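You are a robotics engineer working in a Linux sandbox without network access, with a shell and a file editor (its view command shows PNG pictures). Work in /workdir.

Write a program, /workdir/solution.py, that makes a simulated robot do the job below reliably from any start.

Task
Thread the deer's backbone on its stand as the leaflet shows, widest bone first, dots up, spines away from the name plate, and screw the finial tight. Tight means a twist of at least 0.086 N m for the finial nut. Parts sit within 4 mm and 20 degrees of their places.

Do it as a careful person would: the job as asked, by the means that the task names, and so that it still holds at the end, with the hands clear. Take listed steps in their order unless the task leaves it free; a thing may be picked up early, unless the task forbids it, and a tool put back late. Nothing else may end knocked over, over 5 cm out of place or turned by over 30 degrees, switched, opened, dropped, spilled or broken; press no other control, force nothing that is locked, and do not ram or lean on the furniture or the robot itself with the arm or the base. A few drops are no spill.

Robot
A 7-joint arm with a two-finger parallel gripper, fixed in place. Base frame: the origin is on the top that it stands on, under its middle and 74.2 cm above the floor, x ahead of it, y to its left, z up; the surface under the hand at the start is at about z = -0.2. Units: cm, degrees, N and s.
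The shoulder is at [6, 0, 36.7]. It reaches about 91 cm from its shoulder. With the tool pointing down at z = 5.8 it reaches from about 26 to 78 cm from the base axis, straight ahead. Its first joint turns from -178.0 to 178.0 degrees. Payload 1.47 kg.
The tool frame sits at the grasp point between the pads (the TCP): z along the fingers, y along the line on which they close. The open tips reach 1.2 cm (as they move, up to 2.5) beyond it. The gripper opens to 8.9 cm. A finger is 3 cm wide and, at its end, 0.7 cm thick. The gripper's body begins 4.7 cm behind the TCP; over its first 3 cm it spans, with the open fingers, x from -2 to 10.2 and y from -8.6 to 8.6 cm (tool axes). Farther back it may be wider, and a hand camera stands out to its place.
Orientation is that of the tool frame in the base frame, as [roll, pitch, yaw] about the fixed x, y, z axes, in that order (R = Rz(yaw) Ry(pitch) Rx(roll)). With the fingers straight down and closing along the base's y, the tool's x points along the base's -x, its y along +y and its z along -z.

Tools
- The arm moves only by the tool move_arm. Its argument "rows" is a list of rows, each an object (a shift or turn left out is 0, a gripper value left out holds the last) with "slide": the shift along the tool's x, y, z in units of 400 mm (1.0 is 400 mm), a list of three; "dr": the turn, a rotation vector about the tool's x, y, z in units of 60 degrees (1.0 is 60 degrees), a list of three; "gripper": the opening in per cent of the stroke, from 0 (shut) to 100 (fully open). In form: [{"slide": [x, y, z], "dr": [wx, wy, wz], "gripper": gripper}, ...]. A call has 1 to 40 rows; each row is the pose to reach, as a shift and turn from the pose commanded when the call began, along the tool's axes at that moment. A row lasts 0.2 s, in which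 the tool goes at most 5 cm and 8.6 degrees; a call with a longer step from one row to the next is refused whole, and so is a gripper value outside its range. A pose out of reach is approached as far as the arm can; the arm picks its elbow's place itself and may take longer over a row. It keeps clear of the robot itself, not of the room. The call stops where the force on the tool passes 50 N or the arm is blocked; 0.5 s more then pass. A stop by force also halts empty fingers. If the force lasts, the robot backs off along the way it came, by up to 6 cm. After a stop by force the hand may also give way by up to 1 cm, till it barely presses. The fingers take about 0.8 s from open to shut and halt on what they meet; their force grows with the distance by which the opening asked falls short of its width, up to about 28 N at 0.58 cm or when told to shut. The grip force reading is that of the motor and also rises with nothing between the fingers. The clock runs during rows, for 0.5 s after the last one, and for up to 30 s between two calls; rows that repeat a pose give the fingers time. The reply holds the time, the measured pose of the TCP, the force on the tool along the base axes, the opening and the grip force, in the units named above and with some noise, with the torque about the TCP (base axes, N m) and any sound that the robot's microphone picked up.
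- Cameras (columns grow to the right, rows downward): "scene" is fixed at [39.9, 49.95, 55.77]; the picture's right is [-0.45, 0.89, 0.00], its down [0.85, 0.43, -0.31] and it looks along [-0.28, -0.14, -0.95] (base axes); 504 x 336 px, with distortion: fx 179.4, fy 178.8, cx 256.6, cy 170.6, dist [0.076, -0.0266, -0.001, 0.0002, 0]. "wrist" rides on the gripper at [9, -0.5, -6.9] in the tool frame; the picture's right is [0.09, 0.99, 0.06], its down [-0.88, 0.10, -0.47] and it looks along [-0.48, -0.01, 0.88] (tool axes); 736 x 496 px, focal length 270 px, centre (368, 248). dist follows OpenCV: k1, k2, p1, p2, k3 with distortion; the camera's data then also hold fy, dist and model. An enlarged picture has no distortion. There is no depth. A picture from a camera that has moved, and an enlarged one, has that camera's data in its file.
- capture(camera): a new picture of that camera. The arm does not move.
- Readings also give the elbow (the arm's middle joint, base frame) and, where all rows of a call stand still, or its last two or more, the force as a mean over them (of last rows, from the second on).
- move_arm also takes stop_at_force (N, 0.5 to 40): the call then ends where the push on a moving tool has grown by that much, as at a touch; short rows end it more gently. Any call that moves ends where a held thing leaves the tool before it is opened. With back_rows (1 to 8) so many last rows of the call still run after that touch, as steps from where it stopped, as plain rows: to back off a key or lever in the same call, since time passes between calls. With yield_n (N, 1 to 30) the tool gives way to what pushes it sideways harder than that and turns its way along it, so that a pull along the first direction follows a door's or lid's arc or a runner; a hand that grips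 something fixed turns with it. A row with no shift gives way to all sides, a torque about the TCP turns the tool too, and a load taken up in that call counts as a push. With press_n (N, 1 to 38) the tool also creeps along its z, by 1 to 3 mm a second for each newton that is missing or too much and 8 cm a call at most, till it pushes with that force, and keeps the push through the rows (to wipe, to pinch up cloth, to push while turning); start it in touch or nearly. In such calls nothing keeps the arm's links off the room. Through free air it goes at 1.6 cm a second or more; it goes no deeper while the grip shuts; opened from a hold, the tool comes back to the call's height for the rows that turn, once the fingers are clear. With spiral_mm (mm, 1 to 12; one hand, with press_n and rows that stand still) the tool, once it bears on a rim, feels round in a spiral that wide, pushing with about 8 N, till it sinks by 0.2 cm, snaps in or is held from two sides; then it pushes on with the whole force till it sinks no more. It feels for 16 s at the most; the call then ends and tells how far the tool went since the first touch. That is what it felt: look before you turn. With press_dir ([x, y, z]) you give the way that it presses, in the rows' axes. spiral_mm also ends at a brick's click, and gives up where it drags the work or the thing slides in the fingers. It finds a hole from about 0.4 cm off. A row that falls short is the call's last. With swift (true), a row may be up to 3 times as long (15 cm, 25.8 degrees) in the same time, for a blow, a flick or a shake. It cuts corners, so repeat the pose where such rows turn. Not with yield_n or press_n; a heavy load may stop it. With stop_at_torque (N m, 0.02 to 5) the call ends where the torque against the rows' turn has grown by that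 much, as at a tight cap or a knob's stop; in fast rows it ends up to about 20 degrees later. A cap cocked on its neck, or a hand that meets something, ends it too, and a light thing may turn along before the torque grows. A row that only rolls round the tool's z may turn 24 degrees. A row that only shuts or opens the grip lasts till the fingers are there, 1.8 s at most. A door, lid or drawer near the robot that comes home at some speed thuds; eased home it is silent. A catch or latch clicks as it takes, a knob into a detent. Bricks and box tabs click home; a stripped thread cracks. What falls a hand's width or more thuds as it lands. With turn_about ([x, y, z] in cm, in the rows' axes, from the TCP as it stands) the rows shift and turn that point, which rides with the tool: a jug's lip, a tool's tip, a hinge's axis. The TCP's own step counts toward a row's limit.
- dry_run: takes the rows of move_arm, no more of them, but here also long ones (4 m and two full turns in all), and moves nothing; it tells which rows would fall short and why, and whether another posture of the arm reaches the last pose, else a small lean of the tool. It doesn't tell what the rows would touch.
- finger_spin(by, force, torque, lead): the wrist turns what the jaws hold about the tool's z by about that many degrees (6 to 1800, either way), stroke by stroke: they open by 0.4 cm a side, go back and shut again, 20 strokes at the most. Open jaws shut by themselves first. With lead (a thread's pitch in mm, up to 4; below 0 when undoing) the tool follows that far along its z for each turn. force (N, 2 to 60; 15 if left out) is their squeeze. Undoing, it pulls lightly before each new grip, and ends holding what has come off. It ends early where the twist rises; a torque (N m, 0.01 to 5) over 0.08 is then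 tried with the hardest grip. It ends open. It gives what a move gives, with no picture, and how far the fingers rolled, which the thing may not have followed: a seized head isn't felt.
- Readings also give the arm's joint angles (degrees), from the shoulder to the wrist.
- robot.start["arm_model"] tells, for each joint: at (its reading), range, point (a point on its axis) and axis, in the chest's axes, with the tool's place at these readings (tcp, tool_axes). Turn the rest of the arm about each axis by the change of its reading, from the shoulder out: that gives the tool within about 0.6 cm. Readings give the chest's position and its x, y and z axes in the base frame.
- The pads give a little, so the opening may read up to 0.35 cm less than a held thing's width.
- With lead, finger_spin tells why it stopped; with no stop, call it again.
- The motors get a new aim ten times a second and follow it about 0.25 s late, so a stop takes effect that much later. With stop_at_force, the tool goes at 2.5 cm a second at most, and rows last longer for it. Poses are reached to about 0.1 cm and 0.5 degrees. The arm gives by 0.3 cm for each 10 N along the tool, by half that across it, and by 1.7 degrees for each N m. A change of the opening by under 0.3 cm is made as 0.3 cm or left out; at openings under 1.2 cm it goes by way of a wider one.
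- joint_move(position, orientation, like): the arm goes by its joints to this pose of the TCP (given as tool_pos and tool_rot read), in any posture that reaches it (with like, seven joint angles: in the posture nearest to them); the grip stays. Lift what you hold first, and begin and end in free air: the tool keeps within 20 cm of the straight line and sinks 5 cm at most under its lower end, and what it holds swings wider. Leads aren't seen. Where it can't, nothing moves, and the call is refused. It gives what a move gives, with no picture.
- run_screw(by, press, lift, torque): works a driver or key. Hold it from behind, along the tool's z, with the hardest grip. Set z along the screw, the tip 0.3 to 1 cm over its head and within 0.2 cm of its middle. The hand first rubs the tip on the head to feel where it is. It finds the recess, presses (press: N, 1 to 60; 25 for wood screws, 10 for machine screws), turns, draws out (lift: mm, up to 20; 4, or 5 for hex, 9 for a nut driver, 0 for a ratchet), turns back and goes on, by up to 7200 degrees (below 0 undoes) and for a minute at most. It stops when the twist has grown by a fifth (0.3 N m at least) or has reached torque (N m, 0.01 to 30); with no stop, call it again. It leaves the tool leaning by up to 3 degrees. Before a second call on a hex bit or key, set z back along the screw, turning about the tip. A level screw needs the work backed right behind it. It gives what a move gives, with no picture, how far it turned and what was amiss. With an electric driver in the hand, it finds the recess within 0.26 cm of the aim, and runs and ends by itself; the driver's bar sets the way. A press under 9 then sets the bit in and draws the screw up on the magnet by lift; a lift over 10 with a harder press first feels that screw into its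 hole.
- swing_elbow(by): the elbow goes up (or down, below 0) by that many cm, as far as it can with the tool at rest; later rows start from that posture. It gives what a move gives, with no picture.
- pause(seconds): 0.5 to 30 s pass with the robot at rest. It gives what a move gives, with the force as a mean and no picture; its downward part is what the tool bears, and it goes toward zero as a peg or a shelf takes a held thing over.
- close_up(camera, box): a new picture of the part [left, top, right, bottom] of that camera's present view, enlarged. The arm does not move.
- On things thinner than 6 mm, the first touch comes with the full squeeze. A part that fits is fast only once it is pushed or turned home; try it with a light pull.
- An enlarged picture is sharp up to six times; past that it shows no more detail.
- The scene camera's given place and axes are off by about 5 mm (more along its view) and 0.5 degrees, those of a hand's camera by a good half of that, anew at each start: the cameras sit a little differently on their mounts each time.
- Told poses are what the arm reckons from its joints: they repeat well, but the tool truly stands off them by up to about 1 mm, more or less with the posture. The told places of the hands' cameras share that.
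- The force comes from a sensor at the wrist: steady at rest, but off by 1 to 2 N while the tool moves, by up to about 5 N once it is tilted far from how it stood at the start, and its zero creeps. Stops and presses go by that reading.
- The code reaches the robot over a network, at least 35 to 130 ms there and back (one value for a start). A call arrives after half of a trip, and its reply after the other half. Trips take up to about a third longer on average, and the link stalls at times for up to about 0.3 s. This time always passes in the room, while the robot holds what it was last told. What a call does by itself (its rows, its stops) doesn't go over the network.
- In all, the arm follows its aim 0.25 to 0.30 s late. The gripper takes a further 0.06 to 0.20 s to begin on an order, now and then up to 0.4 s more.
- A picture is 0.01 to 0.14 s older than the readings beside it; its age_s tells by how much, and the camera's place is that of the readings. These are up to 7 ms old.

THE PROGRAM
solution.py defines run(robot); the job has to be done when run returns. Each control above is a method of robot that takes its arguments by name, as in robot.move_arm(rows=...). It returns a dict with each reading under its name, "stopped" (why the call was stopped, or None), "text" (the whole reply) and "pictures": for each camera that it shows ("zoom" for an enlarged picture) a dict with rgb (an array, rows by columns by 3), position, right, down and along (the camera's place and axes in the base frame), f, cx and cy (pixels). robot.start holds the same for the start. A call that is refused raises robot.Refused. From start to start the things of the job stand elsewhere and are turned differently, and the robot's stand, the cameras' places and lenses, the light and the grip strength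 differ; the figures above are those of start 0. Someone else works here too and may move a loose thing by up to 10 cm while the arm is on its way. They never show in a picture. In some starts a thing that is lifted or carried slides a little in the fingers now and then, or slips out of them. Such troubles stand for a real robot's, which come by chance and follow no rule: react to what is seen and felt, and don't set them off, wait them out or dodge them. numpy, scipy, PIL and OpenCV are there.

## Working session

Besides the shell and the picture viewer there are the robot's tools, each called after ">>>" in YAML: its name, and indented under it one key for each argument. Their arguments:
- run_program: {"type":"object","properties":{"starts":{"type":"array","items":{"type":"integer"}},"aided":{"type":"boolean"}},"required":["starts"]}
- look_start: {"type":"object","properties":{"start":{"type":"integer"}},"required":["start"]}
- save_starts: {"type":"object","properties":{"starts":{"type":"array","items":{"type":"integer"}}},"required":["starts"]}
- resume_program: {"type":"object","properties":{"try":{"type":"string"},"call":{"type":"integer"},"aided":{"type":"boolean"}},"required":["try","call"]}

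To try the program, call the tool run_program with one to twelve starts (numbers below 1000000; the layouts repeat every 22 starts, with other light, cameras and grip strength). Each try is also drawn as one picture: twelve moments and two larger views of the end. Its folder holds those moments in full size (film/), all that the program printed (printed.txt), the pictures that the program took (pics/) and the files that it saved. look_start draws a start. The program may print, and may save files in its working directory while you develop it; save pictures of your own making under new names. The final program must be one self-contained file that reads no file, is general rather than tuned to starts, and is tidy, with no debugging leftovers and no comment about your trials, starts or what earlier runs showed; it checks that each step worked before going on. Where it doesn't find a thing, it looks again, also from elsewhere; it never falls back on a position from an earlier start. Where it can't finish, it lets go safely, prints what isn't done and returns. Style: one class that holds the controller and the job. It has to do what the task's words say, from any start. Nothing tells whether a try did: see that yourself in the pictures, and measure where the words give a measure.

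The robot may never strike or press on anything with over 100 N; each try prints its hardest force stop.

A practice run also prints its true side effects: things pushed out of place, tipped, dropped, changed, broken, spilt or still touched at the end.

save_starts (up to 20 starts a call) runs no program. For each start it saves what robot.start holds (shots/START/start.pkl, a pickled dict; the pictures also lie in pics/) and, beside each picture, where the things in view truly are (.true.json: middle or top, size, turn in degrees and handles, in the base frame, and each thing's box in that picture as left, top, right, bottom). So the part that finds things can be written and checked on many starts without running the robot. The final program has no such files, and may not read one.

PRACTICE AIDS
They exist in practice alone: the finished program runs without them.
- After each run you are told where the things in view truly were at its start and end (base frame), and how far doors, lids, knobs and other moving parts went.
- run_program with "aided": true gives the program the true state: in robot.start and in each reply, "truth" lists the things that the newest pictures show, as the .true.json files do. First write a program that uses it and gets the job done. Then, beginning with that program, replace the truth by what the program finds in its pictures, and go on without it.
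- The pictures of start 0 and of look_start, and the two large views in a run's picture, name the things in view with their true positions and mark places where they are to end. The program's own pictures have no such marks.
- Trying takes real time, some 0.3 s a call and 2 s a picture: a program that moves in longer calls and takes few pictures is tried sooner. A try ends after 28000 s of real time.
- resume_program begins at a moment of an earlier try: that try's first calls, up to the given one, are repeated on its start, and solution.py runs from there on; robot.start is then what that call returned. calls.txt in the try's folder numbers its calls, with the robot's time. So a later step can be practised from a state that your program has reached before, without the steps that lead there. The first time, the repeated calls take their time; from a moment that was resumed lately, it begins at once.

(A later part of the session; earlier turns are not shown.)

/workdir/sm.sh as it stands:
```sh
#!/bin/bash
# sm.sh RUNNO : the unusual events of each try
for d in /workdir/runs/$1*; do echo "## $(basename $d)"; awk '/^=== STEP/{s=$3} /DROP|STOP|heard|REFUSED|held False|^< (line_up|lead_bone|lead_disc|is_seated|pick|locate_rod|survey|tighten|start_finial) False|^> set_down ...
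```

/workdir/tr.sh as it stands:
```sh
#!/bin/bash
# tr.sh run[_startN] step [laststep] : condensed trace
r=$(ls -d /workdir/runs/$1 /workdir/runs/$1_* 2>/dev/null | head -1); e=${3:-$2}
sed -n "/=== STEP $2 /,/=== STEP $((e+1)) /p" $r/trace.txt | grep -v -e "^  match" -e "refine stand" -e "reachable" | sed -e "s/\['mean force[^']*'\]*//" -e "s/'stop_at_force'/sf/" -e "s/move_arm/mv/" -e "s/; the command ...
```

```bash
cd /workdir && cp core.py keep/core_v6.py && ./sm.sh 026
```

```text
## 026_start116
: > survey [28.93 44.46]
4: > set_down 0
4:  #122 t148.2 move_arm 22 {'stop_at_force': 3} [13.09, 46.59, 2.85] F [0.0, 0.1, 0.2] Tz 0.02 w 5.68 22.5 STOP stopped in row 22: force
8: > set_down 0
10: < pick False
10: > survey [27.53 24.47]
13: > set_down 0
13:  #446 t597.8 move_arm 25 {'stop_at_force': 3} [28.8, 44.62, 18.76] F [-0.5, -1.2, -1.2] Tz 0.02 w 2.27 22.8 STOP stopped in row 19: force
13:  #448 t735.1 finger_spin {'by': 1800, 'force': 15, 'lead': 0.7, 'torque': 0.15} [28.87, 44.66, 18.49] F [0.2, -0.2, 0.1] Tz -0.01 w 3.47 0.0 STOP the twist at the wrist rose to the torque asked for , 
## 026_start117
: > survey [34.09 -3.14]
2:  #70 t67.8 move_arm 8 {'stop_at_force': 5} [19.6, -23.72, 3.82] F [-0.4, 0.7, 0.6] Tz 0.01 w 2.13 0.1 STOP stopped in row 5: force
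      2 2: < pick False
2: > survey [ 19.63 -23.66]
2:  #106 t119.5 move_arm 29 {'stop_at_force': 5} [36.39, 0.39, 9.09] F [-0.2, 0.4, 0.1] Tz 0.0 w 0.36 18.4 STOP stopped in row 23: force
4:  #161 t186.2 move_arm 22 {'stop_at_force': 3} [36.46, 0.36, 18.93] F [-0.3, 0.3, 0.5] Tz 0.0 w 0.36 19.0 STOP stopped in row 6: force
4: < lead_bone False
4:  #176 t205.9 move_arm 26 {'stop_at_force': 5} [36.44, 0.35, 10.31] F [-0.2, 0.0, 0.3] Tz 0.0 w 0.36 19.1 STOP stopped in row 20: force
6:  #231 t269.8 move_arm 22 {'stop_at_force': 3} [36.55, 0.49, 18.97] F [-0.2, 0.5, 0.2] Tz 0.0 w 0.36 19.1 STOP stopped in row 7: force
6: < lead_bone False
6:  #246 t289.0 move_arm 20 {'stop_at_force': 5} [36.42, 0.41, 13.98] F [-0.3, -0.2, 0.2] Tz -0.01 w 0.36 19.2 STOP stopped in row 10: force
8:  #305 t369.1 move_arm 14 {'stop_at_force': 5} [36.38, 0.39, 12.5] F [-0.9, 0.1, 0.0] Tz 0.0 w 0.36 18.3 STOP stopped in row 14: force
13:  #450 t558.2 move_arm 26 {'stop_at_force': 3} [34.24, -3.24, 19.08] F [-1.1, 0.6, 0.6] Tz 0.01 w 2.28 20.6 STOP stopped in row 9: force
13:  #454 t718.4 finger_spin {'by': 1800, 'force': 15, 'lead': 0.7, 'torque': 0.15} [34.17, -3.33, 17.8] F [-0.8, 0.3, 0.9] Tz -0.01 w 3.4 0.1 STOP the twist at the wrist rose to the torque asked for , 'f
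## 026_start118
: > survey [49.53 -7.37]
13:  #405 t528.2 move_arm 27 {'stop_at_force': 3} [49.26, -6.93, 18.78] F [0.5, 0.5, -1.2] Tz -0.01 w 2.41 28.4 STOP stopped in row 19: force
13:  #407 t668.8 finger_spin {'by': 1800, 'force': 15, 'lead': 0.7, 'torque': 0.15} [49.21, -6.92, 18.11] F [0.3, -0.1, 0.2] Tz -0.01 w 3.61 0.1 STOP the twist at the wrist rose to the torque asked for , 
## 026_start119
: > survey [33.16 45.15]
4:  REFUSED joint_move it found no way there; nothing moved
10: > set_down 0
10:  #304 t410.4 move_arm 22 {'stop_at_force': 3} [10.69, 47.01, 2.73] F [0.1, 0.0, 0.9] Tz 0.01 w 5.33 27.6 STOP stopped in row 22: force
10:  #317 t431.5 joint_move [14.96, 50.25, 10.93] F [1.5, 0.1, 1.0] Tz -0.02 w 0.0 22.9 q [ 79 28 1 120 -1 32 27] STOP the held thing left the tool
10: < line_up False
10: held False ([4.378, 0.004, 2.778], 'axis', array([-0.1, 0.1]))
10: > set_down 0
10: > survey [14.83 50.18]
12: > set_down 0
13:  #440 t597.4 joint_move [38.26, 49.44, 23.86] F [0.3, -0.2, 0.0] Tz 0.01 w 0.0 23.1 q [ 55 28 3 95 -2 57 -119] STOP the held thing left the tool
13: < line_up False
13: < start_finial False
13: held False ([0.021, 0.015, 2.875], 'axis', array([ 0.1, -0.1]))
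13: > set_down 0
13: > survey [38.28 49.43]
13: > set_down 90
13:  #459 t625.9 joint_move [16.06, 48.45, 6.5] F [-1.7, -0.7, -0.6] Tz 0.11 w 0.0 20.9 q [ 98 51 -3 95 -42 71 144] STOP the held thing left the tool
13: > survey [16.33 48.48]
13: < pick False
13: > survey [41.54 17.49]
13: > set_down 90
13: > set_down 0
13:  REFUSED joint_move it found no way there; nothing moved
13:  #522 t743.0 move_arm 22 {'stop_at_force': 3} [3.28, 44.21, 2.04] F [0.0, -0.3, 0.4] Tz 0.0 w 2.28 27.6 STOP stopped in row 22: force
## 026_start120
: > survey [48.93 -2.83]
9: held False ([-0.089, -0.03, 2.355], 'axis', array([ 9.95, -0.1 ]))
9: held False ([-0.057, 0.027, 2.382], 'axis', array([10.05, -0.1 ]))
9: < pick False
9:  #302 t381.6 move_arm 2 [73.46, -24.41, 3.88] F [-0.7, 0.1, 0.3] Tz 0.0 w 2.72 1.2 STOP stopped in row 2: the held thing left the tool
10: > set_down 0
11: < pick False
11: > survey [ 75.77 -29.01]
11: held False ([-1.557, -0.013, 2.468], 'axis', array([45.15, 0.06]))
11: > set_down 0
11: held False ([-0.011, 0.002, 2.521], 'axis', array([-0.66, -0.64]))
11: < line_up False
11: held False ([-0.011, 0.002, 2.521], 'axis', array([-0.66, -0.64]))
11: > set_down 0
11: held False ([-0.005, -0.004, 2.532], 'axis', array([-0.1 , 0.11]))
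11: < line_up False
11: held False ([-0.005, -0.004, 2.532], 'axis', array([-0.1 , 0.11]))
11: > set_down 0
11:  #459 t605.0 joint_move [51.2, -21.6, 26.03] F [-0.4, -0.4, -0.2] Tz -0.01 w 2.8 0.2 q [-22 10 -4 116 1 54 131] STOP the held thing left the tool
11: held False ([-0.013, -0.005, 2.528], 'axis', array([-0.07, 0.04]))
11: < line_up False
11: held False ([-0.013, -0.005, 2.528], 'axis', array([-0.07, 0.04]))
11: > set_down 0
      2 11: < pick False
12: < pick False
## 026_start121
: > survey [ 41.48 -15.96]
2: > set_down 0
2:  #75 t76.7 move_arm 22 {'stop_at_force': 3} [47.99, -32.73, 2.83] F [0.1, -0.9, 0.2] Tz -0.04 w 0.4 25.6 STOP stopped in row 22: force
2:  #98 t110.3 move_arm 22 {'stop_at_force': 3} [44.66, -12.22, 18.97] F [0.0, 0.3, 0.7] Tz -0.03 w 0.4 25.5 STOP stopped in row 19: force
6: > set_down 0
12: > set_down 0
13: > set_down 0
13:  #459 t603.9 move_arm 27 {'stop_at_force': 3} [41.6, -15.45, 19.53] F [-0.4, -0.9, -0.9] Tz 0.01 w 2.45 27.7 STOP stopped in row 22: force
13:  #462 t745.2 finger_spin {'by': 1800, 'force': 15, 'lead': 0.7, 'torque': 0.15} [41.56, -15.44, 19.31] F [0.6, -0.6, 0.9] Tz 0.0 w 3.52 0.1 STOP the twist at the wrist rose to the torque asked for , '
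```

View /workdir/runs/026_start120/film.png

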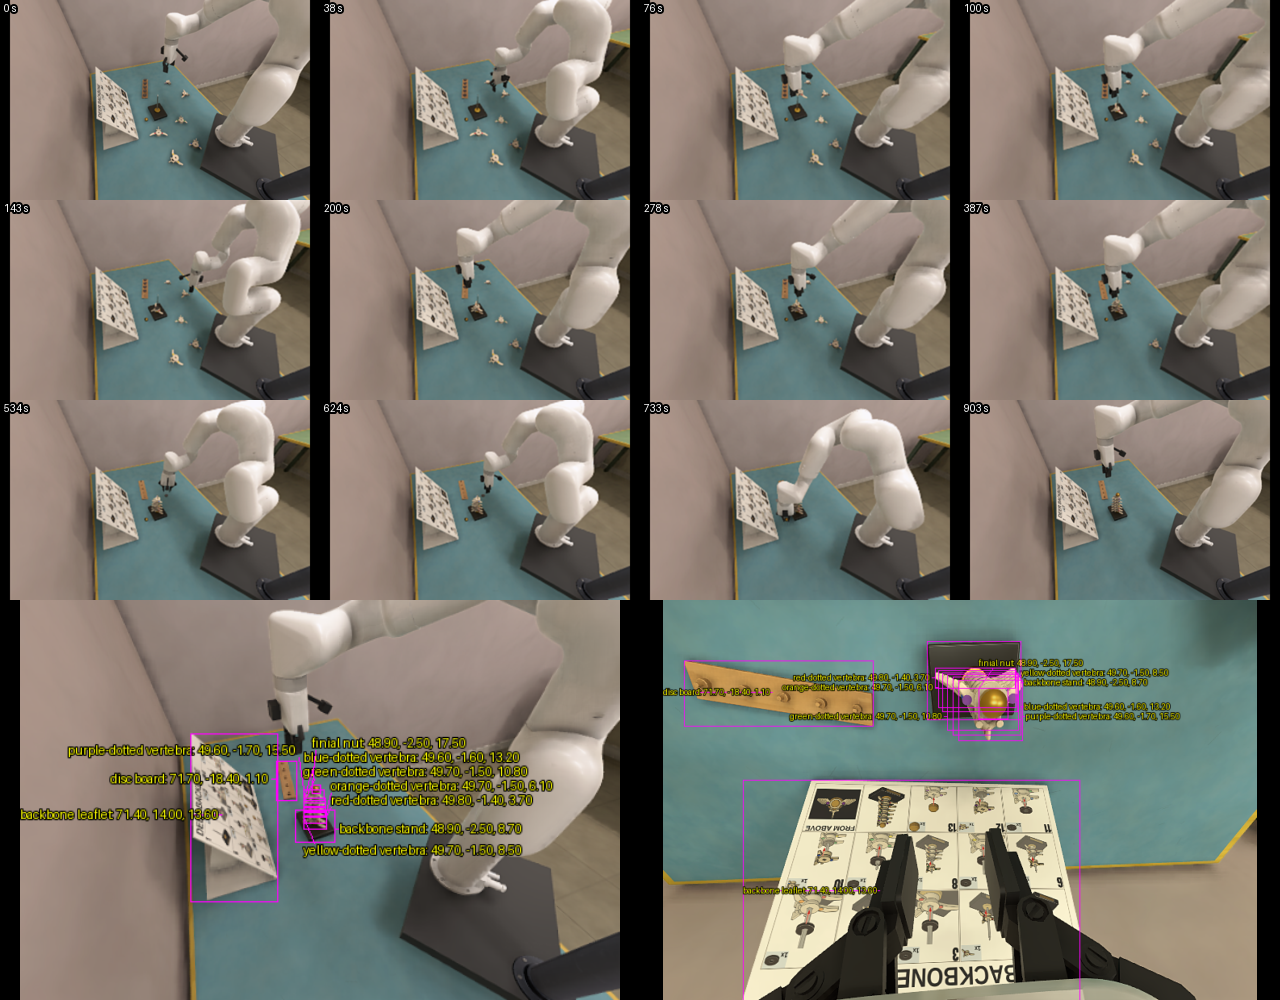

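```bash
cd /workdir && W=150 ./tr.sh 026_start120 9 | head -75
```

```text
=== STEP 9 after call 276
> add disc 0
> fetch disc 0
> pick disc0 [ 73.41 -24.84   1.56] yaw 122.0 [27]
   #277 t343.6 mv 2  [55.51, -1.26, 25.11] F [0.0, 0.0, -0.4] Tz 0.01 w 3.81 0.0  
   #278 t346.4 joint_move   [73.33, -24.47, 8.86] F [-0.3, 0.0, -0.6] Tz 0.0 w 3.81 0.2 q [-17  65  -2  56  -9  54  68]  
> review disc0 [ 73.41 -24.84   1.56] yaw 122.0
   #279 t347.5 pause  {'seconds': 0.5} [73.33, -24.47, 8.87] F [-0.3, 0.0, -0.6] Tz 0.01 w 3.81 0.1  
  refine disc pic[112] q0.92 [ 73.48 -24.9    1.59] yaw 0.0 d [-0.02  0.03  0.04]
< inspect disc0 [ 73.48 -24.88   1.56] yaw 122.0 (1.1s)
< review disc0 [ 73.48 -24.88   1.56] yaw 122.0 (1.7s)
> lift disc0 [ 73.48 -24.88   1.56] yaw 122.0 
   #281 t348.8 mv 3  [73.41, -24.48, 6.37] F [-0.1, -0.2, -0.3] Tz 0.0 w 3.81 0.1  
   #282 t351.8 mv 8 {sf: 5} [73.37, -24.58, 3.85] F [-0.2, 0.1, -0.4] Tz -0.01 w 3.81 0.0  
   #283 t352.9 mv 2  [73.39, -24.57, 3.89] F [0.1, 0.1, -0.1] Tz 0.0 w 2.72 2.9  
   #284 t354.9 mv 7  [73.39, -24.54, 5.28] F [-0.2, 0.1, -0.4] Tz -0.01 w 2.63 1.2  
   #285 t356.3 mv 4  [73.4, -24.53, 8.96] F [0.2, -0.1, -0.4] Tz -0.02 w 2.63 1.0  
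  refine disc pic[113] q0.46 [ 73.45 -24.65   6.42] yaw -103.4 tilt 9.6 d [-0.09  0.2  -0.2 ]
  refine disc pic[113] q0.59 [ 73.43 -24.5    6.35] yaw -103.0 tilt 4.7 d [ 0.    0.15 -0.27]
held False ([-0.089, -0.03, 2.355], 'axis', array([ 9.95, -0.1 ]))
   #287 t359.8 mv 14 {sf: 3} [73.41, -24.49, 3.9] F [-0.2, 0.3, -0.2] Tz -0.01 w 2.6 0.3  
   #288 t361.2 mv 2  [73.4, -24.51, 3.91] F [-0.3, 0.1, -0.2] Tz -0.01 w 3.81 0.1  
   #289 t363.3 mv 2  [73.44, -24.52, 3.91] F [0.0, 0.1, 0.2] Tz -0.02 w 2.69 3.0  
   #290 t365.3 mv 7  [73.45, -24.51, 5.28] F [0.0, 0.1, -0.8] Tz -0.03 w 2.69 3.5  
   #291 t366.7 mv 4  [73.45, -24.5, 8.85] F [-0.2, -0.2, -0.9] Tz -0.01 w 2.69 3.5  
  refine disc pic[114] q0.48 [ 73.46 -24.57   6.26] yaw -103.0 tilt 3.4 d [-0.02  0.29 -0.25]
  refine disc pic[114] q0.44 [ 73.33 -24.57   6.37] yaw -102.8 tilt 12.3 d [-0.04  0.1  -0.14]
held False ([-0.057, 0.027, 2.382], 'axis', array([10.05, -0.1 ]))
   #293 t370.4 mv 14 {sf: 3} [73.46, -24.54, 4.03] F [0.4, 0.3, 0.6] Tz 0.0 w 2.63 3.9  
   #294 t371.8 mv 2  [73.44, -24.57, 3.89] F [-0.3, -0.1, -0.2] Tz 0.0 w 3.84 0.1  
   #295 t372.9 mv 3  [73.42, -24.48, 8.87] F [-0.2, 0.2, -0.6] Tz 0.0 w 3.84 0.1  
< lift False (32.6s)
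< pick False (37.6s)
> pick disc0 [ 73.48 -24.88   1.56] yaw 122.0 [27]
   #296 t374.4 mv 2  [73.41, -24.55, 8.84] F [-0.2, 0.0, -0.1] Tz 0.0 w 3.84 0.0  
   #297 t375.1 joint_move   [73.41, -24.55, 8.84] F [-0.2, 0.1, -0.2] Tz 0.01 w 3.84 0.0 q [-16  66  -3  55  -8  55  67]  
> review disc0 [ 73.48 -24.88   1.56] yaw 122.0
   #298 t376.2 pause  {'seconds': 0.5} [73.41, -24.55, 8.84] F [-0.1, 0.0, -0.2] Tz 0.0 w 3.84 0.0  
  refine disc pic[115] q0.88 [ 73.53 -24.77   1.58] yaw 0.0 d [-0.02  0.01  0.02]
< inspect disc0 [ 73.53 -24.76   1.56] yaw 124.0 (0.8s)
< review disc0 [ 73.53 -24.76   1.56] yaw 124.0 (1.5s)
> lift disc0 [ 73.53 -24.76   1.56] yaw 124.0 
   #300 t377.5 mv 2  [73.46, -24.36, 6.34] F [0.0, -0.1, -0.4] Tz 0.0 w 3.84 0.0  
   #301 t379.6 mv 8 {sf: 5} [73.45, -24.42, 3.89] F [-0.3, -0.1, 0.2] Tz 0.0 w 3.84 0.0  
   #302 t381.6 mv 2  [73.46, -24.41, 3.88] F [-0.7, 0.1, 0.3] Tz 0.0 w 2.72 1.2 STOP stopped in row 2: the held thing left the tool
   #303 t383.5 mv 7  [73.45, -24.42, 5.31] F [-0.6, -0.2, -0.9] Tz 0.01 w 2.69 2.2  
   #304 t384.9 mv 4  [73.42, -24.42, 8.88] F [-0.1, 0.0, -1.3] Tz -0.01 w 2.69 2.2  
  refine disc pic[116] q0.48 [ 73.57 -24.9    6.83] yaw -101.1 tilt 8.8 d [ 0.08 -0.16  0.24]
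  refine disc pic[116] q0.83 [ 73.67 -24.69   7.07] yaw -101.0 tilt 19.0 d [ 0.15 -0.36  0.49]
held True ([0.014, -0.172, 1.869], 'axis', array([ 2.31, 17.06]))
< lift True (11.0s)
< pick True (13.9s)
< fetch None (52.3s)
> line_up
> check_stand
   #306 t387.4 joint_move   [48.25, 4.18, 25.08] F [-0.7, 0.0, -0.5] Tz -0.01 w 2.6 0.8 q [  5  -3   1 134   0  49 132]  
< inspect stand0 [48.91 -2.52 -0.11] yaw 143.3 (1.2s)
< check_stand True (5.1s)
  refine tip pic[118] q0.71 [48.92 -2.56 -0.  ] yaw -36.7 d [ 0.01 -0.01  0.  ]
   #309 t389.2 mv 5  [55.52, -1.22, 25.13] F [0.0, -0.1, -0.2] Tz 0.01 w 2.6 0.1  
  refine tip pic[119] q0.67 [48.94 -2.54 -0.  ] yaw -36.7 d [-0.01  0.01  0.  ]
< locate_rod True (3.4s)
  refine disc pic[120] q0.40 [56.09 -0.8  22.67] yaw -148.2 tilt 19.1 d [ 0.41  0.54 -0.57]
  refine disc pic[120] q0.82 [55.59 -1.23 23.43] yaw -151.3 tilt 5.6 d [-0.24 -0.08  0.19]
held True ([-0.022, -0.038, 1.676], 'axis', array([-3.38,  4.68]))
   #312 t390.8 mv 4  [48.89, -2.72, 22.22] F [0.1, 0.3, -0.2] Tz -0.01 w 2.6 0.1  
   #313 t391.8 mv 2  [48.97, -2.75, 19.71] F [-0.6, 0.1, -0.2] Tz -0.02 w 2.6 0.3  
  refine disc pic[121] q0.84 [48.9  -2.59 18.08] yaw -151.2 tilt 0.5 d [-0.03 -0.02  0.03]
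held True ([0.013, -0.025, 1.64], 'axis', array([-3.6 ,  3.85]))
   #315 t392.8 mv 2  [48.9, -2.74, 19.5] F [-0.3, -0.3, 0.2] Tz -0.01 w 2.6 0.7  
< line_up True (14.4s)
> lead_disc
   #316 t395.2 mv 9 {sf: 4} [48.97, -2.68, 18.06] F [-0.5, -0.1, 0.0] Tz -0.02 w 2.6 0.3  
   #317 t399.4 mv 18 {sf: 6} [48.94, -2.68, 17.57] F [0.0, -0.3, 0.0] Tz 0.0 w 2.6 0.3  
   #318 t400.8 mv 4 {sf: 4} [48.92, -2.68, 17.15] F [-0.4, 0.2, 0.2] Tz -0.01 w 2.6 0.1  
```

```bash
cd /workdir && W=150 ./tr.sh 026_start120 11 | grep -v -e "> review" -e "< review" -e pause -e "refine tip" -e "check_stand" -e "inspect stand"| head -130
```

```text
=== STEP 11 after call 367
> add disc 0
> fetch disc 0
> pick disc0 [ 76.07 -29.18   1.56] yaw 122.0 [12]
   #368 t477.4 mv 2  [55.48, -1.25, 25.08] F [-0.6, -0.1, -0.4] Tz -0.01 w 3.81 0.1  
   #369 t480.3 joint_move   [75.78, -29.02, 8.86] F [-0.3, -0.1, -0.5] Tz 0.01 w 3.81 0.0 q [-22  65   0  61  -8  37  19]  
  refine disc pic[133] q0.22 [ 77.28 -27.66  -0.42] yaw 0.0 d [ 0.02  0.18 -0.32]
  refine disc pic[133] q0.23 [ 77.4  -27.72   1.11] yaw 4.1 tilt 38.9 d [0.1  0.05 0.18]
  refine disc pic[133] q0.36 [ 77.62 -27.88   1.48] yaw -48.5 tilt 36.5 d [ 0.14 -0.09  0.31]
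  refine disc pic[133] q0.40 [ 77.9  -28.73   1.76] yaw 137.3 tilt 60.2 d [ 0.02 -0.02  0.33]
  refine disc pic[133] q0.34 [ 77.34 -27.76  -0.04] yaw -0.4 tilt 4.3 d [0.08 0.07 0.06]
< inspect None (1.4s)
< pick False (4.8s)
   #372 t483.3 mv 2  [75.77, -29.01, 8.91] F [-0.5, -0.3, -0.3] Tz 0.02 w 8.88 0.1  
   #373 t484.6 mv 4  [75.74, -28.96, 14.01] F [-0.4, -0.3, -0.5] Tz 0.02 w 8.88 0.0  
> survey  [ 75.77 -29.01]
   #374 t486.7 joint_move   [60.04, -14.49, 35.0] F [-0.5, -0.2, -0.5] Tz 0.03 w 8.88 0.1 q [-17  -1   2 127   0  24   0]  
spot pic 134 [('bone', [57.0, -37.0]), ('bone', [81.0, -7.0]), ('bone', [51.0, -5.0]), ('bone', [74.0, -1.0]), ('bone', [86.0, -2.0]), ('bone', [56.0,
  refine disc pic[135] q0.88 [77.21 -6.74 -0.1 ] yaw 0.0 d [0.05 0.02 0.01]
< inspect disc0 [77.21 -6.74 -0.11] yaw 0.0 (1.2s)
  refine disc pic[136] q0.22 [46.8  -4.76  4.67] yaw 0.0 d [ 1.27 -0.88  3.11]
  refine disc pic[136] q0.23 [46.61 -4.65  4.4 ] yaw 44.3 tilt 11.0 d [ 1.46 -1.08  3.47]
  refine disc pic[136] q0.25 [48.39 -3.83  2.97] yaw 5.7 tilt 50.8 d [ 0.55 -0.4   1.8 ]
  refine disc pic[136] q0.32 [48.35 -4.33  3.23] yaw 131.9 tilt 68.9 d [ 0.58 -0.54  1.8 ]
  refine disc pic[136] q0.29 [47.24 -5.12  5.77] yaw -0.5 tilt 6.0 d [ 1.71 -1.23  4.21]
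< inspect None (1.0s)
  refine disc pic[137] q0.26 [50.52 -8.24 -0.96] yaw 0.0 d [-0.83  0.4  -2.52]
  refine disc pic[137] q0.13 [50.71 -8.4   0.41] yaw 100.7 tilt 27.3 d [-0.29  0.13 -0.53]
  refine disc pic[137] q0.40 [52.29 -9.21  0.72] yaw -132.0 tilt 51.2 d [ 0.    0.05 -0.45]
  refine disc pic[137] q0.31 [50.84 -9.38  2.73] yaw 137.4 tilt 59.0 d [ 0.42 -0.17  1.3 ]
  refine disc pic[137] q0.30 [50.78 -8.34 -0.47] yaw 0.2 tilt 7.0 d [-0.57  0.3  -2.02]
< inspect None (1.3s)
  refine disc pic[138] q0.14 [ 55.14 -64.08  -1.02] yaw 0.0 d [-0.13 -0.91 -0.91]
  refine disc pic[138] q0.29 [ 55.38 -62.46   1.24] yaw 104.1 tilt 29.8 d [0.1  0.18 0.31]
  refine disc pic[138] q0.26 [ 54.79 -63.93  -0.24] yaw 75.6 tilt 35.9 d [-0.36 -1.5  -1.41]
  refine disc pic[138] q0.37 [ 55.07 -58.67   4.59] yaw 66.9 tilt 59.8 d [0.7  3.24 3.16]
  refine disc pic[138] q0.16 [ 55.11 -64.15  -1.02] yaw 0.0 tilt 2.3 d [-0.17 -0.98 -0.92]
< inspect None (1.1s)
  refine disc pic[139] q0.22 [55.66 -3.51  2.76] yaw 0.0 d [ 0.23 -0.4   1.21]
  refine disc pic[139] q0.23 [55.18 -2.97  1.75] yaw 26.7 tilt 46.2 d [-0.09 -0.13  0.81]
  refine disc pic[139] q0.32 [55.67 -3.24 -0.76] yaw -124.1 tilt 44.7 d [-0.41  0.38 -1.93]
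  refine disc pic[139] q0.41 [56.75 -3.84  0.65] yaw -96.8 tilt 60.4 d [-0.13  0.08 -0.78]
  refine disc pic[139] q0.25 [55.56 -3.3   2.23] yaw 0.2 tilt 7.4 d [ 0.14 -0.19  0.67]
< inspect None (1.2s)
< survey True (8.9s)
> pick disc0 [77.21 -6.74 -0.11] yaw 0.0 [2]
   #381 t494.3 mv 2  [60.1, -14.49, 34.98] F [-0.3, -0.4, -0.7] Tz 0.04 w 3.81 0.1  
   #382 t497.5 joint_move   [76.57, -7.52, 7.65] F [-0.3, -0.2, 0.1] Tz -0.01 w 3.81 0.1 q [ -19   63    3   73   70   49 -122]  
  refine disc pic[140] q0.89 [77.18 -6.74 -0.09] yaw 0.0 d [-0.03  0.    0.02]
< inspect disc0 [77.18 -6.74 -0.11] yaw 0.0 (0.7s)
> lift disc0 [77.18 -6.74 -0.11] yaw 0.0 
   #385 t499.8 mv 2  [76.61, -7.52, 5.16] F [-0.1, -0.6, 0.1] Tz 0.04 w 3.81 0.0  
   #386 t502.0 mv 8 {sf: 5} [76.59, -7.53, 2.65] F [0.1, -0.2, -0.2] Tz 0.04 w 3.81 0.1  
   #387 t503.1 mv 2  [76.59, -7.53, 2.64] F [0.0, -0.2, -0.2] Tz 0.03 w 2.8 0.1  
   #388 t505.1 mv 7  [76.6, -7.55, 4.05] F [-0.4, -0.3, -0.3] Tz 0.0 w 2.8 0.0  
   #389 t506.7 mv 5  [76.57, -7.52, 7.62] F [-0.3, -0.5, -0.1] Tz 0.01 w 2.8 0.0  
  refine disc pic[141] q0.29 [77.08 -6.75  4.79] yaw 30.2 tilt 9.3 d [-0.05 -0.03 -0.11]
  refine disc pic[141] q0.40 [77.22 -6.48  5.76] yaw 32.7 tilt 38.8 d [-0.26  0.22  0.86]
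held False ([-1.557, -0.013, 2.468], 'axis', array([45.15,  0.06]))
   #391 t510.4 mv 14 {sf: 3} [76.58, -7.49, 2.69] F [-0.2, -0.5, 0.0] Tz 0.02 w 2.8 0.0  
   #392 t511.6 mv 2  [76.58, -7.49, 2.68] F [-0.2, -0.5, 0.1] Tz 0.02 w 3.81 0.1  
   #393 t513.0 mv 2  [76.58, -7.49, 2.68] F [-0.2, -0.4, 0.1] Tz 0.02 w 2.8 1.7  
   #394 t514.9 mv 7  [76.6, -7.5, 4.02] F [-0.4, -0.3, -0.3] Tz -0.01 w 2.8 2.2  
   #395 t516.5 mv 5  [76.54, -7.59, 7.66] F [-0.5, -0.2, -0.3] Tz -0.02 w 2.8 1.7  
  refine disc pic[142] q0.90 [77.14 -6.75  4.86] yaw 30.0 tilt 2.5 d [ 0.    0.04 -0.01]
held True ([-1.591, 0.001, 2.501], 'axis', array([46.11, -1.82]))
< lift True (15.8s)
< pick True (22.3s)
> set_down 0
   #397 t518.4 joint_move   [67.66, -6.64, 14.08] F [-0.2, -0.1, -0.3] Tz 0.01 w 2.8 1.2 q [ -24   40    7  103   74   47 -131]  
   #398 t520.6 joint_move   [50.92, -22.62, 7.63] F [-0.1, -0.5, 0.0] Tz 0.0 w 2.8 1.2 q [ -45   54    1   88   39   78 -149]  
   #399 t526.2 mv 21 {sf: 3} [50.85, -22.79, 2.7] F [-0.5, -0.4, -0.2] Tz -0.01 w 2.8 1.8  
   #400 t527.6 mv 2  [50.85, -22.79, 2.69] F [-0.4, -0.5, -0.3] Tz -0.01 w 3.89 0.0  
   #401 t528.7 mv 3  [50.8, -22.76, 7.67] F [-0.3, -0.6, -0.5] Tz -0.01 w 3.89 0.1  
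< set_down True (12.8s)
> pick disc0 [ 51.   -21.75  -0.11] yaw 60.0 [48]
   #402 t529.9 mv 2  [50.82, -22.76, 7.66] F [-0.4, -0.7, -0.5] Tz -0.03 w 3.89 0.1  
   #403 t530.9 joint_move   [50.83, -22.75, 14.0] F [-0.4, -0.9, 0.2] Tz -0.03 w 3.89 0.0 q [ -46   45    2   91   38   82 -145]  
   #404 t532.7 joint_move   [50.97, -21.75, 7.4] F [-0.7, -0.3, -0.4] Tz 0.0 w 3.89 0.1 q [ -26   31    1  122    0   27 -138]  
  refine disc pic[143] q0.94 [ 50.96 -21.72  -0.14] yaw 0.0 d [-0.01 -0.07 -0.03]
< inspect disc0 [ 50.95 -21.7   -0.11] yaw 0.0 (0.8s)
> lift disc0 [ 50.95 -21.7   -0.11] yaw 0.0 
   #407 t534.8 mv 2  [50.9, -21.66, 4.96] F [-0.3, -0.5, -0.4] Tz -0.01 w 3.89 0.1  
   #408 t537.0 mv 8 {sf: 5} [50.95, -21.74, 2.45] F [-0.6, -0.1, -0.4] Tz 0.01 w 3.89 0.0  
   #409 t538.6 mv 2  [50.96, -21.73, 2.45] F [-0.5, -0.3, -0.5] Tz 0.0 w 2.91 3.6  
   #410 t540.6 mv 7  [50.94, -21.73, 3.84] F [-0.2, -0.5, -0.6] Tz 0.0 w 2.91 3.7  
   #411 t541.9 mv 4  [50.93, -21.66, 7.45] F [-0.4, -0.6, -0.7] Tz -0.01 w 2.91 3.8  
  refine disc pic[144] q0.96 [ 50.91 -21.65   4.91] yaw 90.5 tilt 0.6 d [ 0.01 -0.05  0.03]
held True ([-0.011, 0.002, 2.521], 'axis', array([-0.66, -0.64]))
< lift True (7.5s)
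< pick True (11.4s)
< fetch None (66.2s)
> line_up
   #413 t543.4 joint_move   [50.96, -21.67, 26.07] F [-0.1, -0.6, 0.0] Tz 0.0 w 2.8 0.6 q [ -28   10    3  116   -1   54 -138]  
   #414 t549.4 joint_move   [48.26, 4.21, 25.13] F [-0.2, -0.3, -0.5] Tz -0.01 w 2.8 0.3 q [ -3  -3   9 133   0  49 132]  
   #417 t551.2 mv 5  [55.48, -1.24, 25.03] F [-0.4, -0.1, -0.1] Tz -0.01 w 2.8 1.0  
< locate_rod True (2.9s)
  refine disc pic[148] q0.15 [55.61 -1.14 22.38] yaw -149.0 tilt 5.6 d [ 0.12  0.12 -0.16]
  refine disc pic[148] q0.41 [55.65 -1.06 22.72] yaw -149.0 tilt 8.3 d [-0.12 -0.01  0.17]
held False ([-0.011, 0.002, 2.521], 'axis', array([-0.66, -0.64]))
< line_up False (11.8s)
   #420 t552.5 mv 2  [55.48, -1.23, 25.09] F [-0.6, -0.3, -0.2] Tz -0.02 w 2.8 0.2  
> fetch disc 0
  refine disc pic[149] q0.34 [55.31 -1.46 22.81] yaw -148.6 tilt 11.0 d [-0.17 -0.22  0.25]
  refine disc pic[149] q0.35 [55.65 -1.02 22.71] yaw -148.8 tilt 9.0 d [-0.12  0.    0.15]
held False ([-0.011, 0.002, 2.521], 'axis', array([-0.66, -0.64]))
> set_down 0
   #422 t554.9 joint_move   [51.07, -21.7, 7.54] F [-0.3, -0.3, 0.1] Tz 0.0 w 2.8 0.0 q [-24  31  -1 121   1  28 131]  
   #423 t560.7 mv 22 {sf: 3} [51.0, -21.75, 2.37] F [-0.1, -0.4, 0.2] Tz -0.01 w 2.8 0.5  
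   #424 t562.1 mv 2  [51.0, -21.75, 2.37] F [-0.3, -0.3, -0.1] Tz 0.0 w 3.81 0.1  
   #425 t563.5 mv 4  [50.92, -21.71, 7.39] F [-0.5, -0.3, -0.4] Tz -0.01 w 3.81 0.0  
< set_down True (9.2s)
> pick disc0 [ 51.   -21.75  -0.11] yaw 180.0 [48]
   #426 t564.6 mv 2  [50.94, -21.72, 7.41] F [-0.6, -0.4, -0.3] Tz -0.01 w 3.81 0.2  
   #427 t565.4 joint_move   [50.94, -21.72, 7.41] F [-0.6, -0.4, -0.3] Tz 0.0 w 3.81 0.0 q [-24  31  -2 121   2  27 130]  
  refine disc pic[150] q0.98 [ 51.08 -21.8   -0.13] yaw 0.0 d [ 0.06  0.03 -0.03]
< inspect disc0 [ 51.07 -21.81  -0.11] yaw 0.0 (0.6s)
> lift disc0 [ 51.07 -21.81  -0.11] yaw 0.0 
   #430 t567.5 mv 2  [51.06, -21.81, 4.88] F [-0.2, -0.3, -0.2] Tz 0.0 w 3.81 0.1  
   #431 t569.7 mv 8 {sf: 5} [51.07, -21.81, 2.46] F [-0.3, -0.4, -0.3] Tz 0.01 w 3.81 0.1  
   #432 t571.1 mv 2  [51.07, -21.81, 2.45] F [-0.2, -0.4, -0.3] Tz 0.01 w 2.91 3.6  
   #433 t573.1 mv 7  [51.05, -21.78, 3.83] F [-0.4, -0.2, -0.4] Tz -0.01 w 2.91 3.2  
   #434 t574.6 mv 5  [50.97, -21.79, 7.44] F [-0.3, -0.3, -0.5] Tz -0.01 w 2.91 3.0  
  refine disc pic[151] q0.97 [ 50.99 -21.81   4.91] yaw -180.0 d [ 0.02 -0.01  0.02]
held True ([-0.005, -0.004, 2.532], 'axis', array([-0.1 ,  0.11]))
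< lift True (6.1s)
< pick True (8.2s)
< fetch None (18.3s)
> line_up
   #436 t576.0 joint_move   [50.99, -21.77, 26.0] F [-0.8, -0.2, -0.2] Tz -0.01 w 2.83 0.4 q [-22  10  -4 117   1  53 131]  
```

```bash
cd /workdir && cat > ov.py <<'E'
import sys,glob,cv2,numpy as np
run=sys.argv[1]; ims=[]
for k in sys.argv[2:]:
    f=glob.glob(f'runs/{run}/o{int(k):03d}_*.jpg')
    if f: im=cv2.imread(f[0]); cv2.putText(im,k,(10,30),0,1,(0,255,255),2); ims.append(cv2.resize(im,(400,270),interpolation=cv2.INTER_AREA))
while len(ims)%4: ims.append(ims[0]*0)
cv2.imwrite('v/a.png',np.vstack([np.hstack(ims[i:i+4]) for i in range(0,len(ims),4)]))
E
ls runs/026_start120/o1[1-7]*disc* | sed 's/.*\/o//;s/_.*//' | tr '\n' ' '
```

```text
112 113 114 115 116 120 121 122 123 133 135 136 137 138 139 140 141 142 143 144 148 149 150 151 155 156 157 158 162 163 164 165 166 167 171 172 173 174 
```

```bash
cd /workdir && python ov.py 026_start120 112 113 114 115 116 120 133 135 141 142 144 148 149 155 162 164 165 167 171 172
```

```text
(no output)
```

View /workdir/v/a.png

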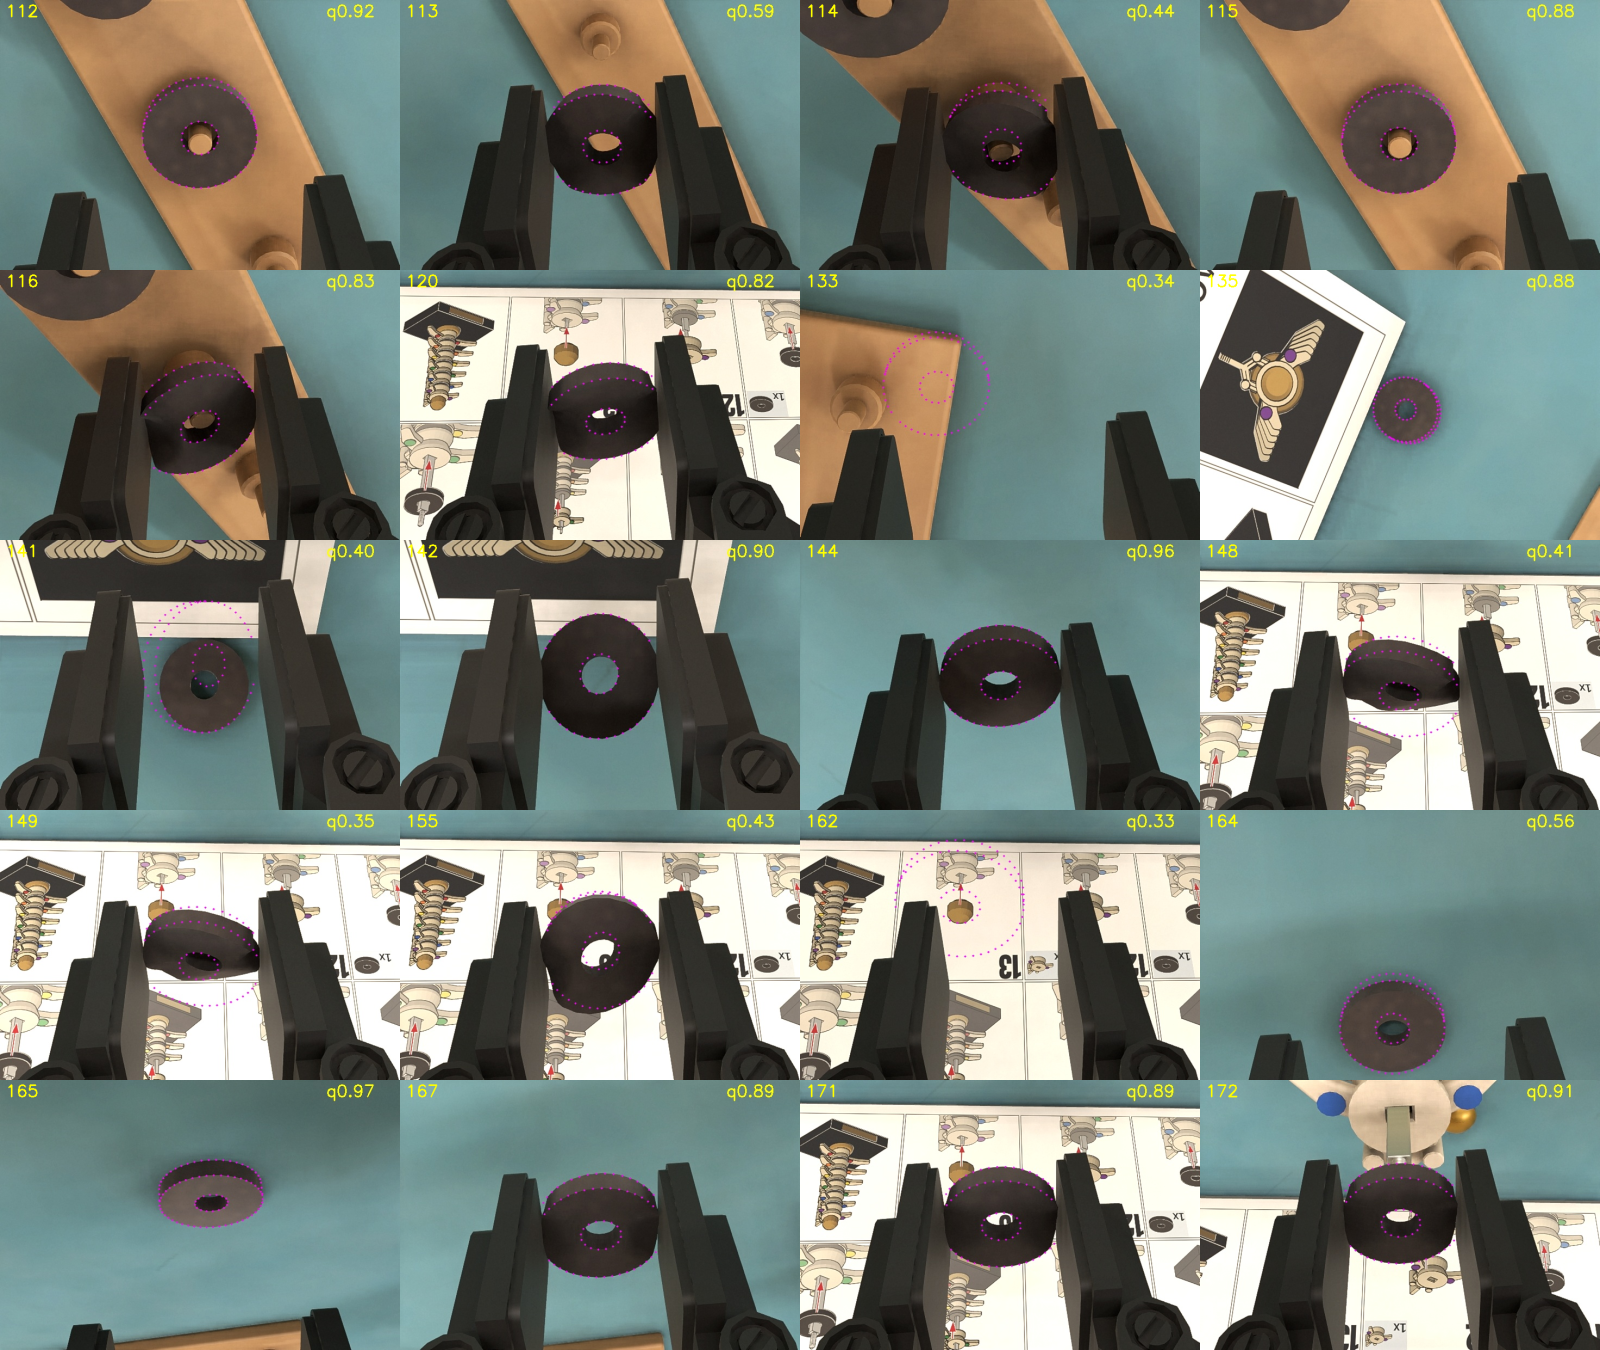

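```bash
cd /workdir && grep -h "STOP" runs/026_start117/trace.txt | sed 's/.*STOP//' | cut -c1-330 | head -8; W=150 ./tr.sh 026_start117 2 | grep -v -e "> review" -e "< review" -e pause -e "check_stand" -e "inspect stand"| head -70
```

```text
 stopped in row 5: the force on the tool changed by as much as was asked; the commanded pose now lies on the row's line, as far along as the tool got ["stopped in row 5: the force on the tool changed by as much as was asked; the commanded pose now lies on the row's line, as far along as the tool got"]
 stopped in row 23: the force on the tool changed by as much as was asked; the commanded pose now lies on the row's line, as far along as the tool got ["stopped in row 23: the force on the tool changed by as much as was asked; the commanded pose now lies on the row's line, as far along as the tool got"]
 stopped in row 6: the force on the tool changed by as much as was asked; the commanded pose now lies on the row's line, as far along as the tool got ["stopped in row 6: the force on the tool changed by as much as was asked; the commanded pose now lies on the row's line, as far along as the tool got"]
 stopped in row 20: the force on the tool changed by as much as was asked; the commanded pose now lies on the row's line, as far along as the tool got ["stopped in row 20: the force on the tool changed by as much as was asked; the commanded pose now lies on the row's line, as far along as the tool got"]
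 stopped in row 7: the force on the tool changed by as much as was asked; the commanded pose now lies on the row's line, as far along as the tool got ["stopped in row 7: the force on the tool changed by as much as was asked; the commanded pose now lies on the row's line, as far along as the tool got"]
 stopped in row 10: the force on the tool changed by as much as was asked; the commanded pose now lies on the row's line, as far along as the tool got ["stopped in row 10: the force on the tool changed by as much as was asked; the commanded pose now lies on the row's line, as far along as the tool got"]
 stopped in row 14: the force on the tool changed by as much as was asked; the commanded pose now lies on the row's line, as far along as the tool got ["stopped in row 14: the force on the tool changed by as much as was asked; the commanded pose now lies on the row's line, as far along as the tool got"]
 stopped in row 9: the force on the tool changed by as much as was asked; the commanded pose now lies on the row's line, as far along as the tool got ["stopped in row 9: the force on the tool changed by as much as was asked; the commanded pose now lies on the row's line, as far along as the tool got"]
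=== STEP 2 after call 64
> add bone 0
> fetch bone 0
> pick bone0 [ 20.09 -19.37  -0.5 ] yaw 173.7 [1]
   #65 t59.2 mv 2  [35.94, -19.97, 25.84] F [0.0, 0.2, 0.0] Tz 0.0 w 2.13 0.0  
   #66 t63.6 joint_move   [19.61, -23.66, 7.3] F [0.5, 0.3, 0.0] Tz 0.0 w 2.13 0.0 q [ -62    6    2  168    0    6 -144]  
  refine bone pic[43] q0.95 [ 20.05 -19.35  -0.5 ] yaw 173.7 d [0.11 0.02 0.  ]
< inspect bone0 [ 20.05 -19.35  -0.5 ] yaw 173.7 (0.9s)
> lift bone0 [ 20.05 -19.35  -0.5 ] yaw 173.7 
   #69 t66.2 mv 3  [19.6, -23.66, 4.73] F [0.0, 1.0, 0.2] Tz 0.01 w 2.13 0.0  
   #70 t67.8 mv 8 {sf: 5} [19.6, -23.72, 3.82] F [-0.4, 0.7, 0.6] Tz 0.01 w 2.13 0.1 STOP stopped in row 5: the force on the tool changed by as much a
   #71 t69.1 mv 3  [19.57, -23.57, 7.31] F [0.0, 0.2, 0.4] Tz 0.0 w 2.13 0.1  
< lift False (3.3s)
< pick False (9.0s)
> pick bone0 [ 20.05 -19.35  -0.5 ] yaw 173.7 [1]
   #72 t70.1 mv 2  [19.57, -23.59, 7.3] F [0.4, 0.2, 0.2] Tz 0.0 w 2.13 0.0  
   #73 t71.0 joint_move   [19.65, -23.66, 7.28] F [0.2, 0.4, 0.1] Tz 0.0 w 2.13 0.1 q [ -61    6    1  168    0    6 -144]  
  refine bone pic[44] q0.33 [ 19.27 -20.44  -0.18] yaw -133.7 d [-0.03  0.13  0.32]
  refine bone pic[44] q0.28 [ 18.96 -19.44   1.39] yaw -143.6 tilt 31.3 d [0.02 0.5  0.83]
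  refine bone pic[44] q0.35 [ 19.27 -20.89  -0.75] yaw -136.6 tilt 9.1 d [-0.03 -0.33 -0.25]
< inspect None (1.3s)
< pick False (3.5s)
   #76 t74.5 mv 2  [19.63, -23.66, 7.27] F [0.1, 0.5, 0.4] Tz 0.0 w 8.87 0.1  
   #77 t76.0 mv 4  [19.54, -23.62, 14.02] F [0.2, 0.4, 0.0] Tz 0.0 w 8.87 0.1  
> survey  [ 19.63 -23.66]
   #78 t77.8 joint_move   [29.36, -23.32, 34.99] F [0.5, 0.8, 0.2] Tz -0.03 w 8.87 0.1 q [-59 -32   2 145  23  66 -92]  
spot pic 45 [('bone', [24.0, 14.0]), ('bone', [34.0, 13.0]), ('bone', [54.0, -30.0]), ('bone', [42.0, 7.0]), ('bone', [20.0, -25.0]), ('bone', [15.0, 
  refine bone pic[46] q0.94 [ 20.57 -24.76  -0.53] yaw 172.0 d [ 0.05 -0.   -0.03]
< inspect bone0 [ 20.58 -24.75  -0.5 ] yaw 172.0 (1.4s)
  refine bone pic[47] q0.19 [ 16.6  -44.94  -1.02] yaw 131.2 d [-0.15 -0.34 -0.52]
  refine bone pic[47] q0.16 [ 16.69 -41.87   0.52] yaw -48.3 tilt 28.4 d [ 0.03 -0.07 -0.04]
  refine bone pic[47] q0.27 [ 17.73 -43.41   1.34] yaw 133.5 tilt 13.1 d [0.98 1.19 1.84]
< inspect None (1.3s)
  refine bone pic[48] q0.15 [ 30.73 -62.08  -0.79] yaw 6.6 d [-0.14 -0.35 -0.29]
  refine bone pic[48] q0.23 [ 32.61 -57.95   1.96] yaw -45.6 tilt 28.7 d [0.19 1.25 1.4 ]
  refine bone pic[48] q0.22 [ 30.89 -61.52  -0.16] yaw 8.2 tilt 2.7 d [0.01 0.22 0.34]
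< inspect None (1.6s)
  refine bone pic[49] q0.16 [  6.41 -33.27   0.05] yaw -62.8 d [0.3  0.09 0.55]
  refine bone pic[49] q0.18 [  5.31 -33.62  -3.08] yaw -41.9 tilt 22.1 d [-2.47 -1.09 -3.65]
  refine bone pic[49] q0.13 [  7.19 -32.95   0.95] yaw -62.9 tilt 4.6 d [1.09 0.41 1.44]
< inspect None (1.5s)
< survey True (8.6s)
> pick bone0 [ 20.58 -24.75  -0.5 ] yaw 172.0 [1]
   #84 t82.5 mv 2  [29.34, -23.34, 35.0] F [0.2, 0.5, 0.0] Tz -0.01 w 2.13 0.1  
   #85 t84.5 joint_move   [19.98, -29.11, 7.26] F [0.6, 0.7, -0.3] Tz 0.01 w 2.17 0.1 q [ -63   12   -1  158    1   10 -147]  
  refine bone pic[50] q0.95 [ 20.59 -24.71  -0.5 ] yaw 172.1 d [0.01 0.04 0.  ]
< inspect bone0 [ 20.59 -24.72  -0.5 ] yaw 172.1 (1.2s)
> lift bone0 [ 20.59 -24.72  -0.5 ] yaw 172.1 
   #88 t86.9 mv 2  [19.96, -28.98, 4.81] F [0.1, 0.5, 0.5] Tz 0.0 w 2.17 0.0  
   #89 t89.1 mv 8 {sf: 5} [20.0, -29.03, 2.27] F [0.2, 0.6, 0.1] Tz 0.0 w 2.17 0.1  
   #90 t90.8 mv 2  [20.0, -29.03, 2.27] F [0.3, 0.6, 0.3] Tz 0.0 w 0.36 18.1  
   #91 t92.8 mv 7  [19.99, -29.01, 3.71] F [0.0, 0.4, 0.2] Tz 0.0 w 0.36 18.8  
   #92 t94.2 mv 4  [20.0, -29.02, 7.3] F [0.0, 0.4, 0.4] Tz 0.0 w 0.36 19.1  
< lift True (7.1s)
< pick True (11.5s)
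< fetch None (35.2s)
> line_up
   #93 t100.5 joint_move   [38.71, 4.24, 23.8] F [0.5, 0.5, 0.1] Tz 0.0 w 0.36 18.4 q [  6 -20   2 153   1  47 128]  
   #94 t101.6 joint_move   [32.88, 3.49, 23.81] F [0.6, 0.8, 0.4] Tz 0.0 w 0.36 19.1 q [  6 -34   2 163   1  51 128]  
  refine tip pic[52] q0.74 [34.16 -3.35 -0.5 ] yaw -31.7 d [-0.01 -0.01  0.  ]
   #97 t103.8 mv 5  [40.73, -1.45, 23.72] F [0.1, 0.6, 0.3] Tz 0.0 w 0.36 18.6  
  refine tip pic[53] q0.89 [34.11 -3.28 -0.5 ] yaw -31.7 d [-0.  0.  0.]
< locate_rod True (3.4s)
  refine bone pic[54] q0.91 [38.41 -5.14 20.97] yaw -32.0 tilt 0.7 d [-0.02 -0.04 -0.  ]
held True ([4.396, -0.015, 2.777], 'axis', array([ 0.05, -0.06]))
   #100 t105.3 mv 3  [36.37, 0.42, 21.97] F [-0.1, 0.9, 0.0] Tz 0.0 w 0.36 18.5  
   #101 t106.3 mv 2  [36.36, 0.4, 19.67] F [-0.1, 0.4, 0.3] Tz 0.0 w 0.36 18.6  
  refine bone pic[55] q0.97 [34.03 -3.31 16.92] yaw -31.8 tilt 0.6 d [ 0.  0. -0.]
held True ([4.394, -0.017, 2.78], 'axis', array([ 0.09, -0.02]))
   #103 t107.5 mv 2  [36.41, 0.46, 19.48] F [0.1, 0.4, 0.0] Tz 0.0 w 0.36 18.8  
```

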